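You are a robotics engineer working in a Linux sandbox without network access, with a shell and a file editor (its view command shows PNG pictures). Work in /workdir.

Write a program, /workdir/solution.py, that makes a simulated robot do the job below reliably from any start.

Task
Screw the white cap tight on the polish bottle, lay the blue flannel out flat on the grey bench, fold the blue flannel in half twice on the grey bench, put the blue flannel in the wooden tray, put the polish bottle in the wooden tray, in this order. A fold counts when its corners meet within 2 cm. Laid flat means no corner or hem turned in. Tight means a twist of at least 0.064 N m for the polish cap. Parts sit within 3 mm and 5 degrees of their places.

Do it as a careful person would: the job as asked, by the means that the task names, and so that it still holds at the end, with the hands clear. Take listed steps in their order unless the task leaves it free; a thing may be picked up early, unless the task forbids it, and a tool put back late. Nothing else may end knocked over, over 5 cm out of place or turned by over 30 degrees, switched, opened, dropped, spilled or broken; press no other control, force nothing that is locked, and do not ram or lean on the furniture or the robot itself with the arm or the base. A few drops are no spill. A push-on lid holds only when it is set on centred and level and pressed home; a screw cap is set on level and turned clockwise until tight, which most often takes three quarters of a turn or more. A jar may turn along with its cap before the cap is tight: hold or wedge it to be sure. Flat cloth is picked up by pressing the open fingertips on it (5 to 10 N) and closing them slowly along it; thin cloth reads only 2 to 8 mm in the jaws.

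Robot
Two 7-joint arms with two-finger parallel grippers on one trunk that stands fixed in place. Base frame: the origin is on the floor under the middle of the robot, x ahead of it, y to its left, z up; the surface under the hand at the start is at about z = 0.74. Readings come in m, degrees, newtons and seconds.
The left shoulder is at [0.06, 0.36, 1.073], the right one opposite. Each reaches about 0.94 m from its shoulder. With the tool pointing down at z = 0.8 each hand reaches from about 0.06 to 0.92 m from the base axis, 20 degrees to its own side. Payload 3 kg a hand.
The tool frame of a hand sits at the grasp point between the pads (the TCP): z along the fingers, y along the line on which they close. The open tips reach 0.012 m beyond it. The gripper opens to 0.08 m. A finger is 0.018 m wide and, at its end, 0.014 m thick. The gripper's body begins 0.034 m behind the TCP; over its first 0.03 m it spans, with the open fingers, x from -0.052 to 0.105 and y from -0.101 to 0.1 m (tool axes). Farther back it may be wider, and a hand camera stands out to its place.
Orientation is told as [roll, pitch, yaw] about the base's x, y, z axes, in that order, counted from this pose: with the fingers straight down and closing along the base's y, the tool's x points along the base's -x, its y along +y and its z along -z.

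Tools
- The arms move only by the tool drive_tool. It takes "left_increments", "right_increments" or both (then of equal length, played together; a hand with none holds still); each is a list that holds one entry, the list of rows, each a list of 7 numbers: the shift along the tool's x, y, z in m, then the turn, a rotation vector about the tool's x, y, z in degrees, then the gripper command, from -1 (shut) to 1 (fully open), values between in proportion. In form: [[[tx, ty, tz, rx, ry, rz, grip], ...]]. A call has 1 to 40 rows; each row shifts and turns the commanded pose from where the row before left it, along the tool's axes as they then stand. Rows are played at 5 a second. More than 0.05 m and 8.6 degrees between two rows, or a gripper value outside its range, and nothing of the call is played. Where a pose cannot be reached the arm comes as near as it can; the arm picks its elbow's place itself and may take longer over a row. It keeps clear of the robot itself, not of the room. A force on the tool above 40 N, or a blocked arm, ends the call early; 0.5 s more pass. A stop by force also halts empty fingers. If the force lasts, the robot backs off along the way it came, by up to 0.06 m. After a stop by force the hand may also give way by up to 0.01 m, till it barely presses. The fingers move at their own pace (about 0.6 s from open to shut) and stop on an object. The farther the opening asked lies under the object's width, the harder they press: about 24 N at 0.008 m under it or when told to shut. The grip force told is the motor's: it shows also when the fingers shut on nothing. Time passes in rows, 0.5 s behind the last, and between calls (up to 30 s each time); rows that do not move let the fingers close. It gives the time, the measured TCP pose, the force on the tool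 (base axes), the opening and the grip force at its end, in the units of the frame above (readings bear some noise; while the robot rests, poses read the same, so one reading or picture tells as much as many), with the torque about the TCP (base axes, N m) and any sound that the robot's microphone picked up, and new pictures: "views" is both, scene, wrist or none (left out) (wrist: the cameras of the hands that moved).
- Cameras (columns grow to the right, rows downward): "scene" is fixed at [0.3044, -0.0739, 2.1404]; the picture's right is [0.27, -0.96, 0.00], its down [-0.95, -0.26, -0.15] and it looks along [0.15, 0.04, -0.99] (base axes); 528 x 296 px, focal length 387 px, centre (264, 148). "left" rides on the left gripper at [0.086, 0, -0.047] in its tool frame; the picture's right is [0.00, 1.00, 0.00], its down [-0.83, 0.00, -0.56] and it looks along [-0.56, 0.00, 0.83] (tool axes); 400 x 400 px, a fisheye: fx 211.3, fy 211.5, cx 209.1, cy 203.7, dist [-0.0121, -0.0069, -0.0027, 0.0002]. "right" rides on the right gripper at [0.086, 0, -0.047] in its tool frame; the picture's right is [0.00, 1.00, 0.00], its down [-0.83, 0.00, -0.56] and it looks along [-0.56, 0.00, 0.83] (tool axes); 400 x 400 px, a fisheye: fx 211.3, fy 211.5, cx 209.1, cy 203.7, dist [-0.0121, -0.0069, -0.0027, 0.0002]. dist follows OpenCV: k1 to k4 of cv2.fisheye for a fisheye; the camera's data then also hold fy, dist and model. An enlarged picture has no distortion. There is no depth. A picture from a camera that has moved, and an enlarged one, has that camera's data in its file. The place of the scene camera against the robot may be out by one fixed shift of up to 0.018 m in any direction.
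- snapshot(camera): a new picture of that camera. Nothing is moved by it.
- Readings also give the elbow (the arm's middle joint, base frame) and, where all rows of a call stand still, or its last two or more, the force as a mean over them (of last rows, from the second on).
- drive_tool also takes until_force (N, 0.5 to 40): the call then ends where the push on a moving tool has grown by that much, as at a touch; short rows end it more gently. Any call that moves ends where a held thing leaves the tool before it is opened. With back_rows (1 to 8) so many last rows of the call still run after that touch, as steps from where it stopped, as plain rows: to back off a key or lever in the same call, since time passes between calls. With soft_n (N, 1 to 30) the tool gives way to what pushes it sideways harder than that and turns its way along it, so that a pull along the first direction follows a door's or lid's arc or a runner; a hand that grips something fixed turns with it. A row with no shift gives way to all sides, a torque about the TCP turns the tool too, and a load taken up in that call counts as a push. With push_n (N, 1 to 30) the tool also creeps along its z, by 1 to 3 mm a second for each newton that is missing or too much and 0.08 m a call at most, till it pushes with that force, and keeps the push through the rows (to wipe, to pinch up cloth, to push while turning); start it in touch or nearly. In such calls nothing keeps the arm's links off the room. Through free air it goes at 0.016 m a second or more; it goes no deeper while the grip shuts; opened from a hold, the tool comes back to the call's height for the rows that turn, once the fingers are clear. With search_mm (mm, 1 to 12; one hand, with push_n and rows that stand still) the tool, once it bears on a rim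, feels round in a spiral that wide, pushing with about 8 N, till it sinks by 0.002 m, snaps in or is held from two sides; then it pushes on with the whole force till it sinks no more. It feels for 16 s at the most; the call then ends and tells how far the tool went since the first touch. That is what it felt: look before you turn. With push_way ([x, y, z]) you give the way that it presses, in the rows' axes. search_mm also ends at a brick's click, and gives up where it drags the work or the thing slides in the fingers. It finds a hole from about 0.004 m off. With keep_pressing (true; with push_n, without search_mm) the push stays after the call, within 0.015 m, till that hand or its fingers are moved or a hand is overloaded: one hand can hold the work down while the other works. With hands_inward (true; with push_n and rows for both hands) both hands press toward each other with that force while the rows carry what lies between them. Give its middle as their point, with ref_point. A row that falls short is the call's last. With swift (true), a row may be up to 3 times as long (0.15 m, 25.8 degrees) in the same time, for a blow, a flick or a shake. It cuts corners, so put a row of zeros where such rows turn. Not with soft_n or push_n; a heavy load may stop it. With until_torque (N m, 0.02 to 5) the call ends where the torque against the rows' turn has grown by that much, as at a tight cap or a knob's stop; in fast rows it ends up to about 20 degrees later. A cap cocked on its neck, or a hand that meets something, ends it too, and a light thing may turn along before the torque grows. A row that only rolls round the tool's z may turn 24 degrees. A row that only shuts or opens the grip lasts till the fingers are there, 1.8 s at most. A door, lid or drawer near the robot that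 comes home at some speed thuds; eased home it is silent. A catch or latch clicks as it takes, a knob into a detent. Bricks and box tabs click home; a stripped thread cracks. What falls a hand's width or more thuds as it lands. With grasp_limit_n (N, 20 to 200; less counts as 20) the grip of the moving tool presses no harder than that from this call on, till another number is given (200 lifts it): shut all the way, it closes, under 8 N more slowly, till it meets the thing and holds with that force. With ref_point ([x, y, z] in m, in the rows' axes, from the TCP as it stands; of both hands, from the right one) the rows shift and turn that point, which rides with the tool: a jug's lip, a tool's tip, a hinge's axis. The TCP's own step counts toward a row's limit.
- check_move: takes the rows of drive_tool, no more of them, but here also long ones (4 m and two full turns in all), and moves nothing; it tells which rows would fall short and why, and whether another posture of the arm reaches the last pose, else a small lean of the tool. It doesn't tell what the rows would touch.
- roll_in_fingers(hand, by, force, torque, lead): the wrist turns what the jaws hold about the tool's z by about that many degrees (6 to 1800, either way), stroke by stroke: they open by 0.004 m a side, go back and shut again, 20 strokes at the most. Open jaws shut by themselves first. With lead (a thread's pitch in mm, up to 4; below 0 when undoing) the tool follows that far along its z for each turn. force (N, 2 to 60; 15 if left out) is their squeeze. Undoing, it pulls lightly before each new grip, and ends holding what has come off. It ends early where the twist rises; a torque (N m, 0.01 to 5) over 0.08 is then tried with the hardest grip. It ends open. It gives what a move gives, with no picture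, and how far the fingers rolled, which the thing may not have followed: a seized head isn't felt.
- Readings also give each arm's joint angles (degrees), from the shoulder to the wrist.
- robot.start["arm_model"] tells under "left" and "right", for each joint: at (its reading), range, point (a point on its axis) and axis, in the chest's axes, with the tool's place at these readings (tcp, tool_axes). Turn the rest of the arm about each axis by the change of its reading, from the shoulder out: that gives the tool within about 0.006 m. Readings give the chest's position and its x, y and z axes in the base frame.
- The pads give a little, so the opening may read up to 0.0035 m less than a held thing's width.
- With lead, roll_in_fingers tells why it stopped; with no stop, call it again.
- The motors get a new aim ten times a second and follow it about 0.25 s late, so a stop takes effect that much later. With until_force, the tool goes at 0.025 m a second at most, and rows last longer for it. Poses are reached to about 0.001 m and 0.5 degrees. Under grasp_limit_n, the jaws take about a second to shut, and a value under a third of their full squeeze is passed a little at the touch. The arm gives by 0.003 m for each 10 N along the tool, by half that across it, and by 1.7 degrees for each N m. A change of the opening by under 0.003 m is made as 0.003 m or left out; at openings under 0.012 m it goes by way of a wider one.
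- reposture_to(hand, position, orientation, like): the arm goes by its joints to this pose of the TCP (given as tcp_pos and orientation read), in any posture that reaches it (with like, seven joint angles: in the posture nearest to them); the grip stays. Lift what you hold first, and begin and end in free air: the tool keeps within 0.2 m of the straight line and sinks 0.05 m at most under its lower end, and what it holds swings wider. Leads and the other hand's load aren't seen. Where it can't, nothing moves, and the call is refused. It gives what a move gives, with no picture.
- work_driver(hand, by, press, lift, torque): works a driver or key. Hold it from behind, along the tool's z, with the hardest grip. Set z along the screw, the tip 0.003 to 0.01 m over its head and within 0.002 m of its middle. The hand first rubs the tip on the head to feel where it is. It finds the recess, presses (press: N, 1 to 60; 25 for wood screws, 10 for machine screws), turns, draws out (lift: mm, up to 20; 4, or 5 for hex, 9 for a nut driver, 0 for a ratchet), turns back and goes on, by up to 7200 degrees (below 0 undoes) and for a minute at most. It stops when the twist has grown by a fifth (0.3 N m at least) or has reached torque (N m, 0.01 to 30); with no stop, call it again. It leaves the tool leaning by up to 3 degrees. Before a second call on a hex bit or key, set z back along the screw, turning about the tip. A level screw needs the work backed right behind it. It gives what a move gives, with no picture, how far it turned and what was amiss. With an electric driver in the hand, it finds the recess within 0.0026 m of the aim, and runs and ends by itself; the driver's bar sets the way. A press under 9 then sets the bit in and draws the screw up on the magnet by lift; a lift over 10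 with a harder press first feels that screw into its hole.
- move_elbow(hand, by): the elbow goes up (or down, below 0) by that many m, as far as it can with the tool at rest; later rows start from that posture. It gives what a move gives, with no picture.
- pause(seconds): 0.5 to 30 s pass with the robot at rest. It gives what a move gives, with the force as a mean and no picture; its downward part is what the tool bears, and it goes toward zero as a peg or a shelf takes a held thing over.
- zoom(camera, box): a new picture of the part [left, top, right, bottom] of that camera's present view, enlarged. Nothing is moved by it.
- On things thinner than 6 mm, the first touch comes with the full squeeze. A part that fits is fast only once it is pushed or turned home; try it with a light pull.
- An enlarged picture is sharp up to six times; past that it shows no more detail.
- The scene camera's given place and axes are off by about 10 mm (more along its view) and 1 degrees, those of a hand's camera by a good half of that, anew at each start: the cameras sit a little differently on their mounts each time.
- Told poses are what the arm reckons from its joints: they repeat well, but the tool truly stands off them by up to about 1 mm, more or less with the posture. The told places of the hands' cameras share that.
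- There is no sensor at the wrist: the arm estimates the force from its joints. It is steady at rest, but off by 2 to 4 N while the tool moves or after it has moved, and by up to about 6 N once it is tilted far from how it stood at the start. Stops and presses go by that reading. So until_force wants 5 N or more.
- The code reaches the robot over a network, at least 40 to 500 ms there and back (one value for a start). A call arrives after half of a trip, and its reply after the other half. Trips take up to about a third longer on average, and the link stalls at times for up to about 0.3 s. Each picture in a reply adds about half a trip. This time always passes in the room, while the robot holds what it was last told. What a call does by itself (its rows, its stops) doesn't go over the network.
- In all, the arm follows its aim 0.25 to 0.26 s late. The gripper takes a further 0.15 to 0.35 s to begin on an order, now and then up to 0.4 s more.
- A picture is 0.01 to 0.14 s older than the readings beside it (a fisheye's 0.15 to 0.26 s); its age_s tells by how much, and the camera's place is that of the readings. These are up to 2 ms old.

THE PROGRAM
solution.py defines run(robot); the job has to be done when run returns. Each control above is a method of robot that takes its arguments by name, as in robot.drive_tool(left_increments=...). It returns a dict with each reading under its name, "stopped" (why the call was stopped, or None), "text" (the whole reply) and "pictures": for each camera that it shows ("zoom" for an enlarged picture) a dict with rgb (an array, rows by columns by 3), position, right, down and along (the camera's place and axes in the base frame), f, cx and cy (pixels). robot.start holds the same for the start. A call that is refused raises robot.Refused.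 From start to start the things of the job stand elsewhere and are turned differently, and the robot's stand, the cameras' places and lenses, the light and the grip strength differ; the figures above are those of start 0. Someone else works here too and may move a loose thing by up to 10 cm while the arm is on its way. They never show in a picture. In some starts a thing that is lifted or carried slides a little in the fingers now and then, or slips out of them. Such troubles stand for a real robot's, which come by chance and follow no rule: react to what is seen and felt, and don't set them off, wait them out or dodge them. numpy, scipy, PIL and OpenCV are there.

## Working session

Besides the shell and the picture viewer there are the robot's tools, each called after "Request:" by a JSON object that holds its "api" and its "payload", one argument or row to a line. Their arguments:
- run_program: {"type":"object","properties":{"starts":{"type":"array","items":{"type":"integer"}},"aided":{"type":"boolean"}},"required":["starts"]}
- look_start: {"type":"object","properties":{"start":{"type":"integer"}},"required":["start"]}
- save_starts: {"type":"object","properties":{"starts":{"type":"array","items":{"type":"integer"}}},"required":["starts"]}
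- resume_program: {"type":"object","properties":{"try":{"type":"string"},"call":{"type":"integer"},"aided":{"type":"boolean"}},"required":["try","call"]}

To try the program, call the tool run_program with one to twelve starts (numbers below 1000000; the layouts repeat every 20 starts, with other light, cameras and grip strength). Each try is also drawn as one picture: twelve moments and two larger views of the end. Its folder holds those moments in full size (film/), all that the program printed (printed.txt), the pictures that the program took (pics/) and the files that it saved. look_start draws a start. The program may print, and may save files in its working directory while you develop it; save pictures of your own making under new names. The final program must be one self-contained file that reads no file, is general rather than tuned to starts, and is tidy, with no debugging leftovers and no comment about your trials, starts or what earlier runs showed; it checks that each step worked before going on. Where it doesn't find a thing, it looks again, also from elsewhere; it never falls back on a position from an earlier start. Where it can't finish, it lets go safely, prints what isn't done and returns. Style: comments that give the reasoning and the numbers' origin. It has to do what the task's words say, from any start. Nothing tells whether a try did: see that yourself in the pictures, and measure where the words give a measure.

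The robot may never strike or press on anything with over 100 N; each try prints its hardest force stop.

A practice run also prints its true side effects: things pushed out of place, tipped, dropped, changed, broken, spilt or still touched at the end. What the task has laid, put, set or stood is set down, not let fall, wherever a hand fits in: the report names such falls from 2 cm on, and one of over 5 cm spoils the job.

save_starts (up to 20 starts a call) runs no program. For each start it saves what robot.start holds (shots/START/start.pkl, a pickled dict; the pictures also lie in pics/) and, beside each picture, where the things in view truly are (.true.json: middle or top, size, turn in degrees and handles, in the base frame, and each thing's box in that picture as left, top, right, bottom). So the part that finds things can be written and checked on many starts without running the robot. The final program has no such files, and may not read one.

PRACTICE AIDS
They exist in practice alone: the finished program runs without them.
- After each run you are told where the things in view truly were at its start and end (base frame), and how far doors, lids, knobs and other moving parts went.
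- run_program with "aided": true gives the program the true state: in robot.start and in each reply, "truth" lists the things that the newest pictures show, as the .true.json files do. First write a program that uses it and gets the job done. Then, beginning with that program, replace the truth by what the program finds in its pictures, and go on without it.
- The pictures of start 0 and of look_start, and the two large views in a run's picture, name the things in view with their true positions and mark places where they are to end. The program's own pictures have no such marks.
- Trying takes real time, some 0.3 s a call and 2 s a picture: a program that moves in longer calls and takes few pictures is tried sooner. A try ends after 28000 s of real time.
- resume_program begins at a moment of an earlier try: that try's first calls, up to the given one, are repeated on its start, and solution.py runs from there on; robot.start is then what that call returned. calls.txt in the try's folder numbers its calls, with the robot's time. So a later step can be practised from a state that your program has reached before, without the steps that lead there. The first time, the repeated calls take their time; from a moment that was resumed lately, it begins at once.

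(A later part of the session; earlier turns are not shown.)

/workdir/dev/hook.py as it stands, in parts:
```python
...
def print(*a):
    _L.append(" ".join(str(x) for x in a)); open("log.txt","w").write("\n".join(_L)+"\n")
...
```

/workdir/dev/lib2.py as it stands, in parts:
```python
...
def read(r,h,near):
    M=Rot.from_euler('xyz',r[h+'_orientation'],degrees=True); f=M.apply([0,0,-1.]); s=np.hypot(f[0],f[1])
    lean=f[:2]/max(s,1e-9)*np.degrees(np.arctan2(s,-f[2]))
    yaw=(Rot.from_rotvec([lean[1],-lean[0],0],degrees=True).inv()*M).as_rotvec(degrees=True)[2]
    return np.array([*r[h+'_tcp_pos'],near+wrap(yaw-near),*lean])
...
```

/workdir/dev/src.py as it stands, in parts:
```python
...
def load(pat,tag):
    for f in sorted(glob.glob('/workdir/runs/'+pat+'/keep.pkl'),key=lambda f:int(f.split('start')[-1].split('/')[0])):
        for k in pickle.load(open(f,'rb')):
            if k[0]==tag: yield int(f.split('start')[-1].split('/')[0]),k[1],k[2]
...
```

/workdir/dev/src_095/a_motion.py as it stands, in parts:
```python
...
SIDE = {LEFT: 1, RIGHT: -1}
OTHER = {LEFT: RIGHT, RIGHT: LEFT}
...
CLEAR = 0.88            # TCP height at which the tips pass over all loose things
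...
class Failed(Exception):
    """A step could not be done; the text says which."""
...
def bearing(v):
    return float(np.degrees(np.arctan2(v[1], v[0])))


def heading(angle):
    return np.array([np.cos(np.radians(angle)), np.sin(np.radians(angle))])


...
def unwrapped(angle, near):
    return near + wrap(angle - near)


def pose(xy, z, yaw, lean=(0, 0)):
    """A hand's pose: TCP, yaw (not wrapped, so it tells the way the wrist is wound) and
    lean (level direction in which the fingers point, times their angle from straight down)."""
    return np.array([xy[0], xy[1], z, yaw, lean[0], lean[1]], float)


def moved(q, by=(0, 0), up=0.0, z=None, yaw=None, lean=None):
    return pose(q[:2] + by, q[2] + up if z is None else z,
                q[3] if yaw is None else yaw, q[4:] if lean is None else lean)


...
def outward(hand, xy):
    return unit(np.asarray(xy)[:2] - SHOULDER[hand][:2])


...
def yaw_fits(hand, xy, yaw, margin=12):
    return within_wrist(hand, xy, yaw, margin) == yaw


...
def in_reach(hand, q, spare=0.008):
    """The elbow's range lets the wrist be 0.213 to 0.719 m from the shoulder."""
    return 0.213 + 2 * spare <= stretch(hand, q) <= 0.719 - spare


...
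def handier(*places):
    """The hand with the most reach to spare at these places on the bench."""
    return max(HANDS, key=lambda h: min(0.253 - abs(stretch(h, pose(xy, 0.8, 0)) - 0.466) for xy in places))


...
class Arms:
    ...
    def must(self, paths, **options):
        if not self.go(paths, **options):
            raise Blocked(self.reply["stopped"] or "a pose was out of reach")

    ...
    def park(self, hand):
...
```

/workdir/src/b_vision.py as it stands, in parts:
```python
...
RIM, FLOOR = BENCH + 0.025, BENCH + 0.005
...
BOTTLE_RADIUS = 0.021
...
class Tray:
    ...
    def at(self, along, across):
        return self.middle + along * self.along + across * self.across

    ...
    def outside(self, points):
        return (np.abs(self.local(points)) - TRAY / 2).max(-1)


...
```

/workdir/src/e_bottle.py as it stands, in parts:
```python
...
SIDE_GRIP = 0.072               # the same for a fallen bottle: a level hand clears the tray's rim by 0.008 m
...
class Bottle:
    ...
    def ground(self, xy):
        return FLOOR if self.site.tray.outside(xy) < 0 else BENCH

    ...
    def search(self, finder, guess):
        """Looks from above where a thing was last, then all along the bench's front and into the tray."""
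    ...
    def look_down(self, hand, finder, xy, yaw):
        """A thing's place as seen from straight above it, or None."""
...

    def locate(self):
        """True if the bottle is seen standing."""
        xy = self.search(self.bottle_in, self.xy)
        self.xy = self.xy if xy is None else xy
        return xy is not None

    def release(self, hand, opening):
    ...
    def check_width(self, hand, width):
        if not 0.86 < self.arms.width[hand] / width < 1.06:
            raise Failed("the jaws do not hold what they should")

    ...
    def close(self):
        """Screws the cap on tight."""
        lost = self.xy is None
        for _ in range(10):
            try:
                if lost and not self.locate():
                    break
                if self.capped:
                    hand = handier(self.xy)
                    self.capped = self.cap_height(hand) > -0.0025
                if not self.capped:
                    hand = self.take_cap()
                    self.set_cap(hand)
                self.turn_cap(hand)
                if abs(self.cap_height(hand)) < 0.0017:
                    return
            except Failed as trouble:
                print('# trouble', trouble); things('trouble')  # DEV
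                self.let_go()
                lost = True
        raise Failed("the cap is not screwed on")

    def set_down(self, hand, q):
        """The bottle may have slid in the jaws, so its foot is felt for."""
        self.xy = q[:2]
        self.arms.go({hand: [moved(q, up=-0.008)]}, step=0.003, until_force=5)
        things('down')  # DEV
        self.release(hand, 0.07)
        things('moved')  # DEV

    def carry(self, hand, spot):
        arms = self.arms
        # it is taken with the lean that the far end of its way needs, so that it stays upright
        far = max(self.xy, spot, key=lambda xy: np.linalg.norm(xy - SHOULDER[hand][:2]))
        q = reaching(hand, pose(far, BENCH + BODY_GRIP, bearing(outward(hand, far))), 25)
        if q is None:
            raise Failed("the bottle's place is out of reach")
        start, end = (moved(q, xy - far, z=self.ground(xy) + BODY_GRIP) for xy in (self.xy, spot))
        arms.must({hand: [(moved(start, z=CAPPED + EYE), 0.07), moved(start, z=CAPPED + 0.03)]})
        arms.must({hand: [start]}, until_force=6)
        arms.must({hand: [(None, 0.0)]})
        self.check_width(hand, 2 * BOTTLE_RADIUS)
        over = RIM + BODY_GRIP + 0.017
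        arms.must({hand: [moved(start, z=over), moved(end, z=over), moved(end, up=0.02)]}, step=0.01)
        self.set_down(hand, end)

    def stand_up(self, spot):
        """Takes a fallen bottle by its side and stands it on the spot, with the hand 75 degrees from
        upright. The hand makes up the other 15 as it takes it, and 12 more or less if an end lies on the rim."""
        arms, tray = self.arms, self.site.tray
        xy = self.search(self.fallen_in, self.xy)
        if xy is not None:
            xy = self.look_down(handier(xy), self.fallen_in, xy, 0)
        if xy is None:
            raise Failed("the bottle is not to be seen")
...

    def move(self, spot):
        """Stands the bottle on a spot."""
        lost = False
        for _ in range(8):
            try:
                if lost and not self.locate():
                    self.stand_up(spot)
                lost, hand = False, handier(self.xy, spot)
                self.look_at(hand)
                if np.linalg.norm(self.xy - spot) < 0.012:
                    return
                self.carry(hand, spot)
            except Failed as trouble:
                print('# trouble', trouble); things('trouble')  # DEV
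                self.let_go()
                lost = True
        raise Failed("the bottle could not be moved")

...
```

Request:
{"api": "run_program", "payload": {
  "starts": [1056,1057,1058,1059,1060,1061,1062,1063],
  "aided": true
}}

```text
start 1056: the program ran to its end; ended at 552 s after 178 calls; force stops 1, the hardest at 40 N; side effects: none; picture: runs/100_start1056/film.png
truly, at the start (base frame, m): polish bottle middle [0.49, 0.028, 0.792], turned -33.0 degrees; polish cap middle [0.463, -0.165, 0.748], turned 167.0 degrees; blue flannel middle [0.707, -0.456, 0.761], its own corners [[0.611, -0.439, 0.741], [0.69, -0.506, 0.741], [0.854, -0.495, 0.741], [0.699, -0.363, 0.741]], 30% lying open; grey bench top [0.845, 0.018, 0.74], turned -90.0 degrees; care tray top [0.701, -0.092, 0.745], turned -92.0 degrees; orange patch plug middle [0.513, 0.122, 0.746], turned -160.0 degrees; white power plug middle [0.563, 0.081, 0.745], turned -168.0 degrees; white power lead middle [0.563, 0.19, 0.742]; black power plug middle [0.613, 0.088, 0.745], turned -170.0 degrees; orange patch lead middle [0.513, 0.225, 0.743]; blue patch plug middle [0.463, 0.205, 0.746], turned -162.0 degrees; black power lead middle [0.613, 0.24, 0.742]; white power plug middle [0.563, 0.299, 0.745], turned -167.0 degrees; orange patch plug middle [0.513, 0.328, 0.746], turned -160.0 degrees; black power plug middle [0.563, 0.378, 0.745], turned -170.0 degrees; black power plug middle [0.613, 0.392, 0.745], turned -170.0 degrees
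truly, at the end (base frame, m): polish bottle middle [0.515, -0.059, 0.776], turned 50.0 degrees; polish cap middle [0.56, -0.06, 0.792], turned 78.0 degrees; blue flannel middle [0.707, -0.456, 0.761], its own corners [[0.611, -0.439, 0.741], [0.69, -0.506, 0.741], [0.854, -0.495, 0.741], [0.699, -0.363, 0.741]], 30% lying open; grey bench top [0.845, 0.018, 0.74], turned -90.0 degrees; care tray top [0.701, -0.092, 0.745], turned -92.0 degrees; white power plug middle [0.563, 0.081, 0.745], turned -168.0 degrees; black power plug middle [0.613, 0.088, 0.745], turned -170.0 degrees; wooden tray middle [0.701, -0.092, 0.752], turned -92.0 degrees; orange patch plug middle [0.513, 0.122, 0.746], turned -160.0 degrees; white power lead middle [0.563, 0.19, 0.742]; blue patch plug middle [0.463, 0.205, 0.746], turned -162.0 degrees; orange patch lead middle [0.513, 0.225, 0.743]; black power lead middle [0.613, 0.24, 0.742]; white power plug middle [0.563, 0.299, 0.745], turned -167.0 degrees; orange patch plug middle [0.513, 0.328, 0.746], turned -160.0 degrees

start 1057: the program ran to its end; ended at 214 s after 89 calls; force stops 0; side effects: none; picture: runs/100_start1057/film.png
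truly, at the start (base frame, m): polish bottle middle [0.34, 0.04, 0.792], turned -111.0 degrees; polish cap middle [0.374, -0.279, 0.748], turned -169.0 degrees; blue flannel middle [0.497, -0.388, 0.76], its own corners [[0.417, -0.354, 0.741], [0.493, -0.399, 0.741], [0.645, -0.44, 0.741], [0.486, -0.247, 0.744]], 30% lying open; grey bench top [0.695, 0.068, 0.74], turned -90.0 degrees; care tray top [0.634, -0.026, 0.745], turned -91.0 degrees; wiring chart middle [0.834, 0.435, 0.948], turned -90.0 degrees; wooden tray middle [0.634, -0.026, 0.752], turned -91.0 degrees; black power plug middle [0.463, 0.138, 0.745], turned -170.0 degrees; black power lead middle [0.463, 0.29, 0.742]; pedalboard middle [0.606, 0.435, 0.78], turned -90.0 degrees; white power plug middle [0.413, 0.131, 0.745], turned -168.0 degrees; white power lead middle [0.413, 0.24, 0.742]
truly, at the end (base frame, m): polish bottle middle [0.695, 0.022, 0.797], turned -66.0 degrees; polish cap middle [0.695, 0.022, 0.845], turned 72.0 degrees; blue flannel middle [0.497, -0.388, 0.76], its own corners [[0.417, -0.354, 0.741], [0.493, -0.399, 0.741], [0.645, -0.44, 0.741], [0.486, -0.247, 0.744]], 30% lying open; grey bench top [0.695, 0.068, 0.74], turned -90.0 degrees; care tray top [0.634, -0.026, 0.745], turned -91.0 degrees; wooden tray middle [0.634, -0.026, 0.752], turned -91.0 degrees; red wire reel middle [1.015, -0.065, 0.765], turned -90.0 degrees; yellow wire reel middle [1.045, -0.165, 0.765], turned -90.0 degrees; tailpiece middle [0.625, -0.815, 0.747], turned -94.0 degrees; black power plug middle [0.463, 0.138, 0.745], turned -170.0 degrees; saddle bridge middle [0.625, -0.88, 0.746], turned -85.0 degrees; white power plug middle [0.413, 0.131, 0.745], turned -168.0 degrees

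start 1058: the program ran to its end; ended at 612 s after 200 calls; force stops 0; side effects: none; picture: runs/100_start1058/film.png
truly, at the start (base frame, m): polish bottle middle [0.486, 0.027, 0.792], turned 107.0 degrees; polish cap middle [0.472, 0.155, 0.748], turned -35.0 degrees; blue flannel middle [0.658, -0.278, 0.761], its own corners [[0.556, -0.258, 0.741], [0.629, -0.322, 0.745], [0.807, -0.307, 0.741], [0.613, -0.149, 0.741]], 30% lying open; grey bench top [0.795, 0.168, 0.74], turned -90.0 degrees; care tray top [0.728, 0.034, 0.745], turned -92.0 degrees; white power plug middle [0.513, 0.231, 0.745], turned -168.0 degrees; black power plug middle [0.563, 0.238, 0.745], turned -170.0 degrees; orange patch plug middle [0.463, 0.272, 0.746], turned -160.0 degrees; white power lead middle [0.513, 0.34, 0.742]; orange patch lead middle [0.463, 0.375, 0.743]; blue patch plug middle [0.413, 0.355, 0.746], turned -162.0 degrees; black power lead middle [0.563, 0.39, 0.742]; white power plug middle [0.513, 0.449, 0.745], turned -167.0 degrees; orange patch plug middle [0.463, 0.478, 0.746], turned -160.0 degrees; wooden tray middle [0.728, 0.034, 0.752], turned -92.0 degrees; black power plug middle [0.513, 0.528, 0.745], turned -170.0 degrees
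truly, at the end (base frame, m): polish bottle middle [0.441, 0.134, 0.761], turned -17.0 degrees; polish cap middle [0.454, 0.18, 0.76], turned -17.0 degrees; blue flannel middle [0.658, -0.278, 0.761], its own corners [[0.556, -0.258, 0.741], [0.629, -0.322, 0.745], [0.807, -0.307, 0.741], [0.613, -0.149, 0.741]], 30% lying open; grey bench top [0.795, 0.168, 0.74], turned -90.0 degrees; care tray top [0.728, 0.034, 0.745], turned -92.0 degrees; white power plug middle [0.513, 0.231, 0.745], turned -168.0 degrees; orange patch plug middle [0.463, 0.272, 0.746], turned -160.0 degrees; black power plug middle [0.563, 0.238, 0.745], turned -170.0 degrees; white power lead middle [0.513, 0.34, 0.742]; blue patch plug middle [0.413, 0.355, 0.746], turned -162.0 degrees; orange patch lead middle [0.463, 0.375, 0.743]; black power lead middle [0.563, 0.39, 0.742]; white power plug middle [0.513, 0.449, 0.745], turned -167.0 degrees; wooden tray middle [0.728, 0.034, 0.752], turned -92.0 degrees; orange patch plug middle [0.463, 0.478, 0.746], turned -160.0 degrees; black power plug middle [0.513, 0.528, 0.745], turned -170.0 degrees

start 1059: the program ran to its end; ended at 198 s after 83 calls; force stops 0; side effects: none; picture: runs/100_start1059/film.png
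truly, at the start (base frame, m): polish bottle middle [0.439, -0.214, 0.792], turned 175.0 degrees; polish cap middle [0.428, 0.15, 0.748], turned 65.0 degrees; blue flannel middle [0.679, -0.339, 0.762], its own corners [[0.573, -0.322, 0.741], [0.671, -0.38, 0.741], [0.821, -0.379, 0.741], [0.64, -0.197, 0.741]], 27% lying open; grey bench top [0.795, 0.118, 0.74], turned -90.0 degrees; care tray top [0.619, -0.018, 0.745], turned -91.0 degrees; white power plug middle [0.513, 0.181, 0.745], turned -168.0 degrees; black power plug middle [0.563, 0.188, 0.745], turned -170.0 degrees; orange patch plug middle [0.463, 0.222, 0.746], turned -160.0 degrees; white power lead middle [0.513, 0.29, 0.742]; wooden tray middle [0.619, -0.018, 0.752], turned -91.0 degrees; blue patch plug middle [0.413, 0.305, 0.746], turned -162.0 degrees; orange patch lead middle [0.463, 0.325, 0.743]; black power lead middle [0.563, 0.34, 0.742]; white power plug middle [0.513, 0.399, 0.745], turned -167.0 degrees; orange patch plug middle [0.463, 0.428, 0.746], turned -160.0 degrees; black power plug middle [0.513, 0.478, 0.745], turned -170.0 degrees
truly, at the end (base frame, m): polish bottle middle [0.41, 0.07, 0.792], turned -157.0 degrees; polish cap middle [0.41, 0.07, 0.84], turned -116.0 degrees; blue flannel middle [0.679, -0.339, 0.762], its own corners [[0.573, -0.322, 0.741], [0.671, -0.38, 0.741], [0.821, -0.379, 0.741], [0.64, -0.197, 0.741]], 27% lying open; grey bench top [0.795, 0.118, 0.74], turned -90.0 degrees; care tray top [0.619, -0.018, 0.745], turned -91.0 degrees; white power plug middle [0.513, 0.181, 0.745], turned -168.0 degrees; orange patch plug middle [0.463, 0.222, 0.746], turned -160.0 degrees; black power plug middle [0.563, 0.188, 0.745], turned -170.0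 degrees; white power lead middle [0.513, 0.29, 0.742]; blue patch plug middle [0.413, 0.665, 0.746], turned -162.0 degrees; blue patch plug middle [0.413, 0.305, 0.746], turned -162.0 degrees; orange patch lead middle [0.463, 0.325, 0.743]; orange patch plug middle [0.463, 0.542, 0.746], turned -160.0 degrees; wooden tray middle [0.619, -0.018, 0.752], turned -91.0 degrees; blue patch lead middle [0.413, 0.485, 0.743]; black power lead middle [0.563, 0.34, 0.742]

start 1060: the program ran to its end; ended at 639 s after 216 calls; force stops 0; side effects: none; picture: runs/100_start1060/film.png
truly, at the start (base frame, m): polish bottle middle [0.394, -0.174, 0.792], turned -141.0 degrees; polish cap middle [0.394, -0.019, 0.748], turned 93.0 degrees; blue flannel middle [0.525, -0.335, 0.76], its own corners [[0.427, -0.298, 0.741], [0.526, -0.342, 0.741], [0.657, -0.385, 0.745], [0.472, -0.205, 0.742]], 30% lying open; grey bench top [0.745, 0.118, 0.74], turned -90.0 degrees; care tray top [0.637, -0.014, 0.745], turned -102.0 degrees; black power plug middle [0.513, 0.188, 0.745], turned -170.0 degrees; white power plug middle [0.463, 0.181, 0.745], turned -168.0 degrees; wooden tray middle [0.637, -0.014, 0.752], turned -102.0 degrees; orange patch plug middle [0.413, 0.222, 0.746], turned -160.0 degrees; white power lead middle [0.463, 0.29, 0.742]; black power lead middle [0.513, 0.34, 0.742]; orange patch lead middle [0.413, 0.325, 0.743]; blue patch plug middle [0.363, 0.305, 0.746], turned -162.0 degrees; white power plug middle [0.463, 0.399, 0.745], turned -167.0 degrees; orange patch plug middle [0.413, 0.428, 0.746], turned -160.0 degrees
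truly, at the end (base frame, m): polish bottle middle [0.425, -0.015, 0.76], turned 173.0 degrees; polish cap middle [0.419, -0.062, 0.759], turned 172.0 degrees; blue flannel middle [0.525, -0.335, 0.76], its own corners [[0.427, -0.298, 0.741], [0.526, -0.342, 0.741], [0.657, -0.385, 0.745], [0.472, -0.205, 0.742]], 30% lying open; grey bench top [0.745, 0.118, 0.74], turned -90.0 degrees; care tray top [0.637, -0.014, 0.745], turned -102.0 degrees; blue patch plug middle [0.363, 0.665, 0.746], turned -162.0 degrees; wooden tray middle [0.637, -0.014, 0.752], turned -102.0 degrees; white power plug middle [0.463, 0.181, 0.745], turned -168.0 degrees; orange patch lead middle [0.413, 0.645, 0.743]; orange patch plug middle [0.413, 0.542, 0.746], turned -160.0 degrees; black power plug middle [0.513, 0.188, 0.745], turned -170.0 degrees; black power lead middle [0.463, 0.63, 0.742]; orange patch plug middle [0.413, 0.748, 0.746], turned -160.0 degrees; blue patch lead middle [0.363, 0.485, 0.743]; orange patch plug middle [0.413, 0.222, 0.746], turned -160.0 degrees; white power lead middle [0.513, 0.68, 0.742]

start 1061: the program ran to its end; ended at 192 s after 81 calls; force stops 0; side effects: none; picture: runs/100_start1061/film.png
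truly, at the start (base frame, m): polish bottle middle [0.41, 0.143, 0.792], turned 175.0 degrees; polish cap middle [0.323, -0.166, 0.748], turned -79.0 degrees; blue flannel middle [0.58, -0.366, 0.763], its own corners [[0.465, -0.386, 0.742], [0.584, -0.436, 0.741], [0.711, -0.37, 0.742], [0.541, -0.248, 0.742]], 26% lying open; grey bench top [0.745, 0.118, 0.74], turned -90.0 degrees; care tray top [0.617, 0.022, 0.745], turned -88.0 degrees; black power plug middle [0.513, 0.188, 0.745], turned -170.0 degrees; white power plug middle [0.463, 0.181, 0.745], turned -168.0 degrees; orange patch plug middle [0.413, 0.222, 0.746], turned -160.0 degrees; white power lead middle [0.463, 0.29, 0.742]; black power lead middle [0.513, 0.34, 0.742]; wooden tray middle [0.617, 0.022, 0.752], turned -88.0 degrees; orange patch lead middle [0.413, 0.325, 0.743]; blue patch plug middle [0.363, 0.305, 0.746], turned -162.0 degrees; white power plug middle [0.463, 0.399, 0.745], turned -167.0 degrees; orange patch plug middle [0.413, 0.428, 0.746], turned -160.0 degrees; pedalboard middle [0.656, 0.485, 0.78], turned -90.0 degrees
truly, at the end (base frame, m): polish bottle middle [0.671, 0.076, 0.797], turned 180.0 degrees; polish cap middle [0.671, 0.076, 0.845], turned 137.0 degrees; blue flannel middle [0.58, -0.366, 0.763], its own corners [[0.465, -0.386, 0.742], [0.584, -0.436, 0.741], [0.711, -0.37, 0.742], [0.541, -0.248, 0.742]], 26% lying open; grey bench top [0.745, 0.118, 0.74], turned -90.0 degrees; care tray top [0.617, 0.022, 0.745], turned -88.0 degrees; wooden tray middle [0.617, 0.022, 0.752], turned -88.0 degrees; red wire reel middle [1.065, -0.015, 0.765], turned -90.0 degrees; tailpiece middle [0.675, -0.765, 0.747], turned -94.0 degrees; yellow wire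 reel middle [1.095, -0.115, 0.765], turned -90.0 degrees; saddle bridge middle [0.675, -0.83, 0.746], turned -85.0 degrees; white power lead middle [0.463, 0.29, 0.742]; black power lead middle [0.513, 0.34, 0.742]; orange patch plug middle [0.413, 0.222, 0.746], turned -160.0 degrees

start 1062: the program ran to its end; ended at 586 s after 236 calls; force stops 0; side effects: none; picture: runs/100_start1062/film.png
truly, at the start (base frame, m): polish bottle middle [0.516, -0.016, 0.792], turned 176.0 degrees; polish cap middle [0.501, 0.063, 0.748], turned 168.0 degrees; blue flannel middle [0.626, -0.328, 0.762], its own corners [[0.529, -0.381, 0.741], [0.64, -0.357, 0.741], [0.775, -0.292, 0.741], [0.554, -0.227, 0.741]], 30% lying open; grey bench top [0.795, 0.168, 0.74], turned -90.0 degrees; care tray top [0.748, 0.082, 0.745], turned -91.0 degrees; black power plug middle [0.563, 0.238, 0.745], turned -170.0 degrees; white power plug middle [0.513, 0.231, 0.745], turned -168.0 degrees; orange patch plug middle [0.463, 0.272, 0.746], turned -160.0 degrees; white power lead middle [0.513, 0.34, 0.742]; black power lead middle [0.563, 0.39, 0.742]; orange patch lead middle [0.463, 0.375, 0.743]; blue patch plug middle [0.413, 0.355, 0.746], turned -162.0 degrees; wooden tray middle [0.748, 0.082, 0.752], turned -91.0 degrees; white power plug middle [0.513, 0.449, 0.745], turned -167.0 degrees; orange patch plug middle [0.463, 0.478, 0.746], turned -160.0 degrees
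truly, at the end (base frame, m): polish bottle middle [0.527, 0.155, 0.76], turned 119.0 degrees; polish cap middle [0.567, 0.18, 0.759], turned -62.0 degrees; blue flannel middle [0.626, -0.328, 0.762], its own corners [[0.529, -0.381, 0.741], [0.64, -0.357, 0.741], [0.775, -0.292, 0.741], [0.554, -0.227, 0.741]], 30% lying open; grey bench top [0.795, 0.168, 0.74], turned -90.0 degrees; care tray top [0.748, 0.082, 0.745], turned -91.0 degrees; white power plug middle [0.513, 0.231, 0.745], turned -168.0 degrees; black power plug middle [0.563, 0.238, 0.745], turned -170.0 degrees; orange patch plug middle [0.463, 0.272, 0.746], turned -160.0 degrees; white power lead middle [0.513, 0.34, 0.742]; blue patch plug middle [0.413, 0.355, 0.746], turned -162.0 degrees; orange patch lead middle [0.463, 0.375, 0.743]; wooden tray middle [0.748, 0.082, 0.752], turned -91.0 degrees; black power lead middle [0.563, 0.39, 0.742]; white power plug middle [0.513, 0.449, 0.745], turned -167.0 degrees; orange patch plug middle [0.463, 0.478, 0.746], turned -160.0 degrees; black power plug middle [0.513, 0.528, 0.745], turned -170.0 degrees

start 1063: the program ran to its end; ended at 201 s after 81 calls; force stops 0; side effects: none; picture: runs/100_start1063/film.png
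truly, at the start (base frame, m): polish bottle middle [0.44, 0.303, 0.792], turned -131.0 degrees; polish cap middle [0.459, -0.03, 0.748], turned -88.0 degrees; blue flannel middle [0.628, -0.258, 0.763], its own corners [[0.536, -0.249, 0.741], [0.633, -0.282, 0.741], [0.773, -0.258, 0.741], [0.571, -0.129, 0.742]], 29% lying open; grey bench top [0.845, 0.218, 0.74], turned -90.0 degrees; care tray top [0.712, 0.104, 0.745], turned -87.0 degrees; white power plug middle [0.563, 0.281, 0.745], turned -168.0 degrees; black power plug middle [0.613, 0.288, 0.745], turned -170.0 degrees; orange patch plug middle [0.513, 0.322, 0.746], turned -160.0 degrees; white power lead middle [0.563, 0.39, 0.742]; orange patch lead middle [0.513, 0.425, 0.743]; black power lead middle [0.613, 0.44, 0.742]; blue patch plug middle [0.463, 0.405, 0.746], turned -162.0 degrees; white power plug middle [0.563, 0.499, 0.745], turned -167.0 degrees; orange patch plug middle [0.513, 0.528, 0.746], turned -160.0 degrees; wooden tray middle [0.712, 0.104, 0.752], turned -87.0 degrees; black power plug middle [0.563, 0.578, 0.745], turned -170.0 degrees
truly, at the end (base frame, m): polish bottle middle [0.477, 0.181, 0.792], turned -92.0 degrees; polish cap middle [0.477, 0.181, 0.84], turned 165.0 degrees; blue flannel middle [0.628, -0.258, 0.763], its own corners [[0.536, -0.249, 0.741], [0.633, -0.282, 0.741], [0.773, -0.258, 0.741], [0.571, -0.129, 0.742]], 29% lying open; grey bench top [0.845, 0.218, 0.74], turned -90.0 degrees; care tray top [0.712, 0.104, 0.745], turned -87.0 degrees; white power plug middle [0.563, 0.281, 0.745], turned -168.0 degrees; black power plug middle [0.613, 0.288, 0.745], turned -170.0 degrees; wooden tray middle [0.712, 0.104, 0.752], turned -87.0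 degrees; orange patch plug middle [0.513, 0.322, 0.746], turned -160.0 degrees; white power lead middle [0.563, 0.39, 0.742]; blue patch plug middle [0.463, 0.405, 0.746], turned -162.0 degrees; orange patch lead middle [0.513, 0.425, 0.743]; black power lead middle [0.613, 0.44, 0.742]; white power plug middle [0.563, 0.499, 0.745], turned -167.0 degrees; orange patch plug middle [0.513, 0.528, 0.746], turned -160.0 degrees
```

```bash
cd /workdir; for s in 1056 1057 1058 1059 1060 1061 1062 1063; do echo == $s; sed -n '/T knocked/,$p' runs/100_start$s/log.txt | grep -v "survey\|park\|let_go\|fallen 0.0\|e-[0-9]" | cut -c1-260 | head -9; done
```

```text
== 1056
T knocked cap [0.56, -0.06, 0.792] 71 bot [0.515, -0.059, 0.776] 71 rel 27.0
# trouble the bottle is not where it was
T trouble cap [0.56, -0.06, 0.792] 71 bot [0.515, -0.059, 0.776] 71 rel 27.0
# trouble the bottle is not where it was
T trouble cap [0.56, -0.06, 0.792] 71 bot [0.515, -0.059, 0.776] 71 rel 27.0
# trouble the bottle is not where it was
T trouble cap [0.56, -0.06, 0.792] 71 bot [0.515, -0.059, 0.776] 71 rel 27.0
# fallen 0.41554835
# fallen 0.5285715
== 1057
T knocked cap [0.66, -0.024, 0.845] 0 bot [0.66, -0.024, 0.797] 0 rel 138.0
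69 carry:1730 t168+1.5(2) l[0.66, -0.025, 0.878][0, 0, -28] w69.9 F[-2, -1, -1] q[26, 42, 8, 86, -7, 52, 8]  
70 carry:1731 t170+2.8(3) l[0.66, -0.024, 0.824][0, 0, -28] w69.9 F[-2, 0, 1] q[26, 47, 8, 86, -8, 48, 9]  
71 carry:1732 t172+1.8(2) l[0.66, -0.025, 0.824][0, 0, -28] w41.0 F[-2, 0, 0] q[26, 47, 8, 86, -7, 48, 9]  
72 carry:1735 t174+1.4(2) l[0.662, -0.022, 0.861][0, 0, -28] w24.3 F[-2, -1, 0] q[26, 43, 8, 86, -7, 51, 8] stopped in row 5 (left hand): the held thing left the tool; the commanded pose is now the measured one 
# trouble stopped in row 5 (left hand): the held thing left the tool; the commanded pose is now the measured one
T trouble cap [0.66, -0.021, 0.845] 2 bot [0.66, -0.023, 0.798] 2 rel 137.0
75 release:1520 t178+1.0(2) l[0.662, -0.023, 0.861][0, 0, -28] w23.6 F[-2, -1, -1] q[26, 44, 8, 86, -7, 51, 8]  
76 release:1521 t179+1.1(1) l[0.662, -0.022, 0.861][0, 0, -28] w43.3 F[-2, -1, -1] q[26, 44, 8, 86, -7, 51, 8]  
== 1058
T knocked cap [0.454, 0.18, 0.76] 90 bot [0.441, 0.134, 0.761] 90 rel 0.0
# trouble the bottle is not where it was
T trouble cap [0.454, 0.18, 0.76] 90 bot [0.441, 0.134, 0.761] 90 rel 0.0
69 unwind:215 t176+2.6(3) r[0.381, -0.681, 0.999][0, 0, 0] w0.0 F[0, -1, 0] q[-42, -10, -2, 142, -1, 49, -44]  
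# fallen 0.38078547
# fallen 0.32541537
82 stand_up:1760 t229+4.1(5) l[0.448, 0.155, 0.88][0, -15, -107] w70.0 F[1, 2, 0] q[32, 2, -6, 149, 31, 30, -108]  
83 stand_up:1761 check left hand would fall short: row 14, 15, 16 (row 14: joint 5 at its end (1 is at the shoulder); short by 0.0 m and 17.0 degrees; another posture of the arm reaches the last pose)
84 stand_up:1760 t231+1.6(1) l[0.448, 0.155, 0.88][0, -15, -107] w70.0 F[1, 1, -2] q[32, 2, -6, 149, 32, 29, -108]  
== 1059
T knocked cap [0.591, 0.042, 0.845] 0 bot [0.591, 0.042, 0.797] 0 rel 41.0
76 carry:1730 t180+1.6(2) r[0.593, 0.041, 0.878][0, 0, 37] w70.2 F[2, -1, 0] q[28, 34, 10, 100, -8, 47, 5]  
77 carry:1731 t183+2.9(3) r[0.592, 0.042, 0.824][0, 0, 37] w70.2 F[1, 0, 0] q[28, 40, 10, 99, -9, 42, 5]  
78 carry:1732 t185+1.8(2) r[0.592, 0.042, 0.824][0, 0, 37] w40.6 F[1, 0, 1] q[28, 40, 10, 99, -9, 42, 5]  
79 carry:1735 t191+5.8(9) r[0.412, 0.07, 0.838][0, 0, 37] w40.6 F[0, 0, -1] q[37, 24, 13, 126, -10, 31, 21]  
80 set_down:1717 t193+2.5(4) r[0.411, 0.071, 0.818][0, 0, 37] w40.6 F[0, 0, 0] q[38, 26, 12, 126, -11, 29, 22] stopped in row 9 (right hand): the force on the tool changed by as much as was asked; the commanded pose now l 
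T down cap [0.41, 0.07, 0.84] 0 bot [0.41, 0.07, 0.792] 0 rel 41.0
81 release:1520 t194+1.0(2) r[0.411, 0.071, 0.818][0, 0, 37] w40.6 F[0, 0, 0] q[38, 26, 12, 126, -11, 29, 22]  
82 release:1521 t196+1.3(2) r[0.411, 0.071, 0.818][0, 0, 37] w69.6 F[1, 0, 0] q[38, 26, 12, 126, -11, 29, 22]  
== 1060
T knocked cap [0.419, -0.062, 0.759] 91 bot [0.425, -0.015, 0.76] 91 rel 359.0
# trouble the bottle is not where it was
T trouble cap [0.419, -0.062, 0.759] 91 bot [0.425, -0.015, 0.76] 91 rel 359.0
# fallen 0.2563856
# fallen 0.38094
93 stand_up:1760 t270+4.7(5) r[0.421, -0.034, 0.882][0, -15, 82] w70.5 F[1, 1, 0] q[39, 7, 4, 146, 31, 18, -67]  
94 stand_up:1761 check right hand would fall short: row 14, 15, 16 (row 14: joint 5 at its end (1 is at the shoulder); short by 0.0 m and 8.0 degrees; no clear posture reaches the last pose from here; it does with the tool 
95 stand_up:1760 t271+1.4(1) r[0.422, -0.036, 0.88][0, -15, 82] w70.5 F[0, 1, -1] q[39, 7, 4, 146, 31, 17, -68]  
96 stand_up:1761 check right hand would fall short: row 14, 15, 16 (row 14: joint 5 at its end (1 is at the shoulder); short by 0.0 m and 8.0 degrees; no clear posture reaches the last pose from here; it does with the tool 
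== 1061
T knocked cap [0.53, 0.031, 0.845] 0 bot [0.53, 0.031, 0.797] 0 rel 317.0
# trouble the bottle is not where it was
T trouble cap [0.53, 0.031, 0.845] 0 bot [0.53, 0.031, 0.797] 0 rel 317.0
74 carry:1730 t174+1.7(2) l[0.53, 0.031, 0.878][0, 0, -25] w70.0 F[1, 0, 1] q[22, 21, 13, 122, -8, 37, 15]  
75 carry:1731 t177+2.9(3) l[0.531, 0.03, 0.824][0, 0, -25] w70.0 F[0, 0, 2] q[23, 28, 12, 122, -10, 32, 17]  
76 carry:1732 t179+1.8(3) l[0.53, 0.03, 0.824][0, 0, -25] w40.1 F[1, -1, 2] q[24, 28, 11, 122, -11, 31, 17]  
77 carry:1735 t184+4.9(8) l[0.672, 0.076, 0.844][0, 0, -25] w40.1 F[1, 1, -2] q[16, 39, 10, 98, -8, 44, 5]  
78 set_down:1717 t187+2.5(4) l[0.672, 0.074, 0.823][0, 0, -25] w40.1 F[1, 0, 1] q[17, 41, 9, 97, -9, 42, 6] stopped in row 9 (left hand): the force on the tool changed by as much as was asked; the commanded pose now li 
T down cap [0.672, 0.075, 0.845] 1 bot [0.672, 0.075, 0.797] 1 rel 317.0
== 1062
T knocked cap [0.567, 0.18, 0.759] 91 bot [0.527, 0.155, 0.76] 91 rel 179.0
# trouble the bottle is not where it was
T trouble cap [0.567, 0.18, 0.759] 91 bot [0.527, 0.155, 0.76] 91 rel 179.0
# fallen 0.30153847
# fallen 0.3502369
# fallen 0.25005445
# fallen 0.36875743
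91 stand_up:1760 t209+2.8(3) l[0.499, 0.135, 0.88][0, -15, 35] w69.6 F[1, -2, -2] q[21, 9, 7, 142, -34, 27, 93]  
92 stand_up:1761 check left hand would fall short: row 21, 22, 23 (row 21: joint 5 at its end (1 is at the shoulder); short by 0.0 m and 17.0 degrees; another posture of the arm reaches the last pose)
== 1063
T knocked cap [0.684, 0.044, 0.845] 0 bot [0.684, 0.044, 0.797] 0 rel 257.0
74 carry:1730 t181+2.0(2) l[0.685, 0.043, 0.879][0, 0, -27] w69.5 F[-1, 0, 0] q[16, 40, 13, 90, -11, 51, 6]  
75 carry:1731 t184+3.1(3) l[0.685, 0.043, 0.823][0, 0, -27] w69.5 F[0, 1, 0] q[17, 46, 12, 90, -12, 46, 7]  
76 carry:1732 t186+1.9(2) l[0.686, 0.043, 0.823][0, 0, -27] w39.0 F[1, 1, 1] q[17, 46, 12, 89, -12, 47, 7]  
77 carry:1735 t193+7.3(12) l[0.477, 0.18, 0.84][0, 0, -27] w39.0 F[0, 0, -1] q[6, 11, 16, 146, -8, 23, 2]  
78 set_down:1717 t196+2.7(4) l[0.478, 0.18, 0.818][0, 0, -27] w39.0 F[1, 1, 0] q[7, 15, 15, 145, -11, 20, 4] stopped in row 9 (left hand): the force on the tool changed by as much as was asked; the commanded pose now li 
T down cap [0.477, 0.181, 0.84] 0 bot [0.477, 0.181, 0.792] 0 rel 257.0
79 release:1520 t197+1.2(2) l[0.478, 0.18, 0.818][0, 0, -27] w39.0 F[1, 0, 0] q[7, 15, 15, 145, -11, 20, 4]  
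80 release:1521 t199+1.5(2) l[0.478, 0.18, 0.818][0, 0, -27] w70.0 F[1, 0, 0] q[7, 15, 15, 145, -11, 20, 4]  
```

```bash
cd /workdir; python3 - <<'E'
import pickle,glob
s=pickle.load(open(glob.glob('shots/*/start.pkl')[0],'rb'))
for h in ('left','right'):
    m=s['arm_model'][h]
    print(h,m if not isinstance(m,dict) else {k:v for k,v in m.items()})
E
for s in 1056 1058 1060 1062; do grep "stand_up" runs/100_start$s/log.txt | head -5 | cut -c1-330; done; grep "40 N\|F\[.*[34][0-9]" runs/100_start1056/log.txt | grep -i "force" | head -3 | cut -c1-300; ls dev
```

```text
left {'at': [2.69, -17.52, 4.33, 135.05, 1.48, 62.4, 6.17], 'range': [[-164.0, 164.0], [-99.0, 99.0], [-164.0, 164.0], [6.0, 174.0], [-164.0, 164.0], [-33.0, 179.0], [-209.0, 119.0]], 'point': [[0.06, 0.36, 0.0], [0.06, 0.36, 0.0], [-0.035, 0.3645, 0.3013], [0.043, 0.3546, 0.3261], [0.4192, 0.3119, 0.2215], [0.4192, 0.3119, 0.2215], [0.5068, 0.3025, 0.1146]], 'axis': [[0.0, 0.0, -1.0], [0.047, 0.9989, 0.0], [0.3007, -0.0142, -0.9536], [0.1188, 0.9927, 0.0227], [-0.8814, 0.0949, 0.4628], [0.107, 0.9943, -0.0002], [-0.0006, 0.0002, 1.0]], 'slides': [False, False, False, False, False, False, False], 'tcp': [0.5068, 0.3025, 0.0146], 'tool_axes': [[-1.0, -0.0005, -0.0006], [-0.0005, 1.0, -0.0002], [0.0006, -0.0002, -1.0]]}
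right {'at': [12.88, -9.71, 5.49, 129.1, 1.07, 60.56, 17.84], 'range': [[-164.0, 164.0], [-99.0, 99.0], [-164.0, 164.0], [6.0, 174.0], [-164.0, 164.0], [-33.0, 179.0], [-209.0, 119.0]], 'point': [[0.06, -0.36, 0.0], [0.06, -0.36, 0.0], [0.008, -0.3719, 0.3115], [0.0852, -0.3461, 0.3253], [0.4418, -0.2302, 0.2085], [0.4418, -0.2302, 0.2085], [0.5256, -0.2034, 0.1015]], 'axis': [[0.0, 0.0, 1.0], [-0.2229, 0.9748, 0.0], [-0.1645, -0.0376, 0.9857], [-0.3138, 0.9493, -0.0161], [0.8294, 0.2658, -0.4914], [-0.3051, 0.9523, 0.0002], [0.0002, 0.0002, -1.0]], 'slides': [False, False, False, False, False, False, False], 'tcp': [0.5256, -0.2034, 0.0015], 'tool_axes': [[-1.0, 0.0013, -0.0002], [0.0013, 1.0, 0.0002], [0.0002, 0.0002, -1.0]]}
90 stand_up:1760 t251+6.6(6) r[0.536, -0.06, 0.88][0, -3, 179] w69.6 F[1, 0, 2] q[-1, 23, 33, 122, -17, 42, -136]  
91 stand_up:1761 check right hand would fall short: row 10, 11, 12 (row 10: joint 5 at its end (1 is at the shoulder); short by 0.0 m and 7.0 degrees; no clear posture reaches the last pose from here; it does with the tool 
93 stand_up:1760 t264+6.5(6) l[0.537, -0.058, 0.878][0, -3, 179] w70.0 F[0, 0, 0] q[45, 30, -4, 106, 6, 47, -144]  
94 stand_up:1761 check left hand would fall short: row 10, 11, 12 (row 10: joint 6 at its end (1 is at the shoulder); short by 0.002 m and 9.0 degrees; no clear posture reaches the last pose from here; it does with the tool
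96 stand_up:1760 t276+5.7(6) r[0.536, -0.06, 0.879][0, -3, 179] w69.6 F[0, 0, 3] q[-4, 24, 36, 122, -18, 42, -134]  
82 stand_up:1760 t229+4.1(5) l[0.448, 0.155, 0.88][0, -15, -107] w70.0 F[1, 2, 0] q[32, 2, -6, 149, 31, 30, -108]  
83 stand_up:1761 check left hand would fall short: row 14, 15, 16 (row 14: joint 5 at its end (1 is at the shoulder); short by 0.0 m and 17.0 degrees; another posture of the arm reaches the last pose)
84 stand_up:1760 t231+1.6(1) l[0.448, 0.155, 0.88][0, -15, -107] w70.0 F[1, 1, -2] q[32, 2, -6, 149, 32, 29, -108]  
85 stand_up:1761 check left hand would fall short: row 12, 13, 14 (row 12: joint 6 at its end (1 is at the shoulder); short by 0.0 m and 8.0 degrees; no clear posture reaches the last pose from here; it does with the tool t
102 stand_up:1760 t293+3.8(5) l[0.446, 0.156, 0.88][0, -15, -106] w70.0 F[1, 1, -1] q[19, 2, 7, 150, 31, 29, -107]  
93 stand_up:1760 t270+4.7(5) r[0.421, -0.034, 0.882][0, -15, 82] w70.5 F[1, 1, 0] q[39, 7, 4, 146, 31, 18, -67]  
94 stand_up:1761 check right hand would fall short: row 14, 15, 16 (row 14: joint 5 at its end (1 is at the shoulder); short by 0.0 m and 8.0 degrees; no clear posture reaches the last pose from here; it does with the tool 
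95 stand_up:1760 t271+1.4(1) r[0.422, -0.036, 0.88][0, -15, 82] w70.5 F[0, 1, -1] q[39, 7, 4, 146, 31, 17, -68]  
96 stand_up:1761 check right hand would fall short: row 14, 15, 16 (row 14: joint 5 at its end (1 is at the shoulder); short by 0.0 m and 8.0 degrees; no clear posture reaches the last pose from here; it does with the tool 
112 stand_up:1760 t328+4.2(4) r[0.421, -0.036, 0.88][0, -15, 82] w70.5 F[3, 1, 0] q[25, 7, 18, 146, 26, 17, -65]  
91 stand_up:1760 t209+2.8(3) l[0.499, 0.135, 0.88][0, -15, 35] w69.6 F[1, -2, -2] q[21, 9, 7, 142, -34, 27, 93]  
92 stand_up:1761 check left hand would fall short: row 21, 22, 23 (row 21: joint 5 at its end (1 is at the shoulder); short by 0.0 m and 17.0 degrees; another posture of the arm reaches the last pose)
94 stand_up:1760 t218+4.8(5) r[0.497, 0.135, 0.881][0, -15, 35] w70.1 F[1, 1, 0] q[50, 28, -1, 114, -8, 24, 20]  
95 stand_up:1761 check right hand would fall short: row 17, 18, 19 (row 17: joint 5 at its end (1 is at the shoulder); short by 0.0 m and 12.0 degrees; no clear posture reaches the last pose from here; it does with the tool
97 stand_up:1760 t226+3.9(4) l[0.501, 0.137, 0.879][0, -15, 36] w69.6 F[0, -1, -3] q[17, 9, 11, 141, -34, 27, 93]  
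23 set_cap:1636 t61+2.8(4) r[0.489, 0.027, 0.85][0, 0, 42] w24.0 F[0, -1, 4] q[19, 26, 23, 121, -17, 36, 11] stopped in row 10 (right hand): the force on the tool changed by as much as was asked; the commanded pose now  
53 cap_height:1675 t131+2.8(3) r[0.492, 0.036, 0.861][0, 0, 42] w0.0 F[2, 1, 2] q[25, 25, 18, 120, -13, 37, 9] stopped in row 10 (right hand): the force on the tool changed by as much as was asked; the commanded pose now  
60 set_down:1717 t149+2.7(4) r[0.477, -0.056, 0.819][0, 0, 42] w40.0 F[-1, 0, 2] q[20, 22, 15, 134, -13, 26, 3] stopped in row 9 (right hand): the force on the tool changed by as much as was asked; the commanded pose now l 
acc.py
ba.py
box.py
cal.py
cl.py
cor.py
end.py
ends.py
exp.py
exp029.py
exp030.py
exp034.py
exp040.py
exp043.py
exp044.py
exp048.py
exp078.py
exp081.py
exp082.py
exp086.py
exp087.py
exp088.py
exp095.py
exp_cap.py
exp_fold_conv.py
exp_full.py
exp_mid1.py
f2.py
face.py
film.py
flat9.py
fr.py
fs.py
fs2.py
fs3.py
hook.py
keeps.py
lay.py
lib0.py
lib1.py
lib2.py
lk.py
looks.pkl
looks.py
looks_all.py
m.png
m2.png
mar.py
mar2.py
mk.sh
mock.py
mont.py
names.py
ov.py
ov0.png
ov1.png
pair.py
par.py
pm.py
sh.py
site0.py
src.py
src_031
src_033
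src_034
src_040
src_053
src_060
src_061
src_076
src_080
src_085
src_087
src_094
src_095
st.py
t1.py
t10.py
t11.py
t12.py
t13.py
t14.py
t15.py
t2.py
t20.py
t21.py
t22.py
t23.py
t24.py
t25.py
t26.py
t3.py
t4.py
t5.py
t6.py
t7.py
t8.py
t9.py
tr.py
var.py
vis.py
wm.py
```

```bash
cd /workdir; grep -n "above 40\|40 N" runs/100_start1056/log.txt | head -3 | cut -c1-250; grep -B3 "T knocked" runs/100_start1056/log.txt | cut -c1-250
python3 - <<'E'
def sub(f,a,b):
    s=open(f).read(); assert s.count(a)==1,(f,a,s.count(a)); open(f,'w').write(s.replace(a,b))
s=open('src/e_bottle.py').read()
i=s.index('    def stand_up('); j=s.index('    def move(self, spot)')
s=s[:i]+'''    def stand_up(self):
        """Takes a fallen bottle by its side and stands it in the tray's far half, where the hand has room
        to lean by 72 degrees. The other 18 it leans as it takes it; an end on the rim counts for 12."""
        arms, tray = self.arms, self.site.tray
        xy = self.find(self.fallen_in)
        if xy is None:
            raise Failed("the bottle is not to be seen")
        foot, middle, top = tray.outside(xy + np.outer([-0.054, 0, 0.054], self.way)) < 0
        lean = (12 * (int(top != middle) - int(foot != middle)) - 18) * self.way
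        z = self.ground(xy) + BOTTLE_RADIUS + 0.02 * (top != middle) + 0.006 * (foot != middle)
        xy, spot = xy + (SIDE_GRIP - 0.054) * self.way, tray.at(0.09, 0)
        # the camera points to the cap, so that it ends on top
        grips = {h: pose(xy, z, unwrapped(bearing(-self.way), bearing(outward(h, xy)) - 45 * SIDE[h]), lean) for h in HANDS}
        hand = max(HANDS, key=lambda h: (yaw_fits(h, xy, grips[h][3], 40), in_reach(h, grips[h]), h == handier(xy, spot)))
        # it leans aslant to the forearm, since the wrist does not bend backward
        start, aslant = grips[hand], bearing(outward(hand, spot)) + 50 * SIDE[hand]
        end = pose(spot, FLOOR + SIDE_GRIP, aslant - 180 * SIDE[hand], 72 * heading(aslant))
        arms.park(OTHER[hand])
        arms.must({hand: [(moved(start, z=0.93), 0.07), moved(start, up=0.045)]}, turn=8.4)
        self.grip_bottle(hand, start)
        arms.must({hand: [moved(start, z=CLEAR), moved(end, z=CLEAR, lean=(0, 0)), moved(end, z=CLEAR), moved(end, up=0.02)]},
                  step=0.015)
        self.set_down(hand, end)
        arms.must({hand: [moved(end, z=CLEAR + 0.03), moved(end, z=CLEAR + 0.05, lean=(0, 0))]})

'''+s[j:]
open('src/e_bottle.py','w').write(s)
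sub('src/e_bottle.py','self.stand_up(spot)','self.stand_up()')
sub('src/e_bottle.py','''    def locate(self):
        """True if the bottle is seen standing."""
        xy = self.search(self.bottle_in, self.xy)
        self.xy = self.xy if xy is None else xy
        return xy is not None
''','''    def find(self, finder):
        """Searches for the bottle, and makes sure from straight above. Returns its place, or None."""
        xy = self.search(finder, self.xy)
        if xy is not None:
            self.xy = xy
            xy = self.look_down(handier(xy), finder, xy, 0)
        return xy
''')
sub('src/e_bottle.py','''                if lost and not self.locate():
                    break
''','''                if lost and self.find(self.bottle_in) is None:
                    raise Failed("the bottle is not to be seen")
''')
sub('src/e_bottle.py','if lost and not self.locate():','if lost and self.find(self.bottle_in) is None:')
sub('src/e_bottle.py','''        arms.must({hand: [start]}, until_force=6)
        arms.must({hand: [(None, 0.0)]})
        self.check_width(hand, 2 * BOTTLE_RADIUS)
        over''','''        self.grip_bottle(hand, start)
        over''')
sub('src/e_bottle.py','''    def set_down(self''','''    def grip_bottle(self, hand, q):
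        self.arms.must({hand: [q]}, until_force=6)
        self.arms.must({hand: [(None, 0.0)]})
        self.check_width(hand, 2 * BOTTLE_RADIUS)

    def set_down(self''')
E
grep -n "locate" src/*.py; sed -n '/def close/,/def set_down/p' src/e_bottle.py
```

```text
153:131 stand_up:1763 t389+2.4(3) l[0.536, -0.061, 0.778][0, -3, -180] w70.0 F[0, 0, 1] q[39, 41, 2, 104, 1, 37, -140] stopped in row 1 (left hand): the force on the tool passed its limit at 40 N (the readings are from after the  
154:# trouble stopped in row 1 (left hand): the force on the tool passed its limit at 40 N (the readings are from after the stop); the commanded pose is now the measured one
64 survey:738 t156+2.2(3) r[0.546, -0.006, 0.93][0, 0, 36] w70.0 F[-1, 0, 2] q[20, 20, 17, 115, -8, 47, 5]  
65 run:1904 t158+2.1(2) r[0.433, -0.053, 0.844][0, 0, 36] w0.0 F[0, 1, 1] q[20, 14, 18, 141, -10, 26, 11]  
66 run:1905 t164+5.9(7) r[0.506, -0.057, 0.929][0, 0, 36] w0.0 F[-1, 1, -1] q[16, 10, 18, 129, -5, 42, 1]  
T knocked cap [0.56, -0.06, 0.792] 71 bot [0.515, -0.059, 0.776] 71 rel 27.0
    def close(self):
        """Screws the cap on tight."""
        lost = self.xy is None
        for _ in range(10):
            try:
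                if lost and self.find(self.bottle_in) is None:
                    raise Failed("the bottle is not to be seen")
                if self.capped:
                    hand = handier(self.xy)
                    self.capped = self.cap_height(hand) > -0.0025
                if not self.capped:
                    hand = self.take_cap()
                    self.set_cap(hand)
                self.turn_cap(hand)
                if abs(self.cap_height(hand)) < 0.0017:
                    return
            except Failed as trouble:
                print('# trouble', trouble); things('trouble')  # DEV
                self.let_go()
                lost = True
        raise Failed("the cap is not screwed on")

    def grip_bottle(self, hand, q):
        self.arms.must({hand: [q]}, until_force=6)
        self.arms.must({hand: [(None, 0.0)]})
        self.check_width(hand, 2 * BOTTLE_RADIUS)

    def set_down(self, hand, q):
```

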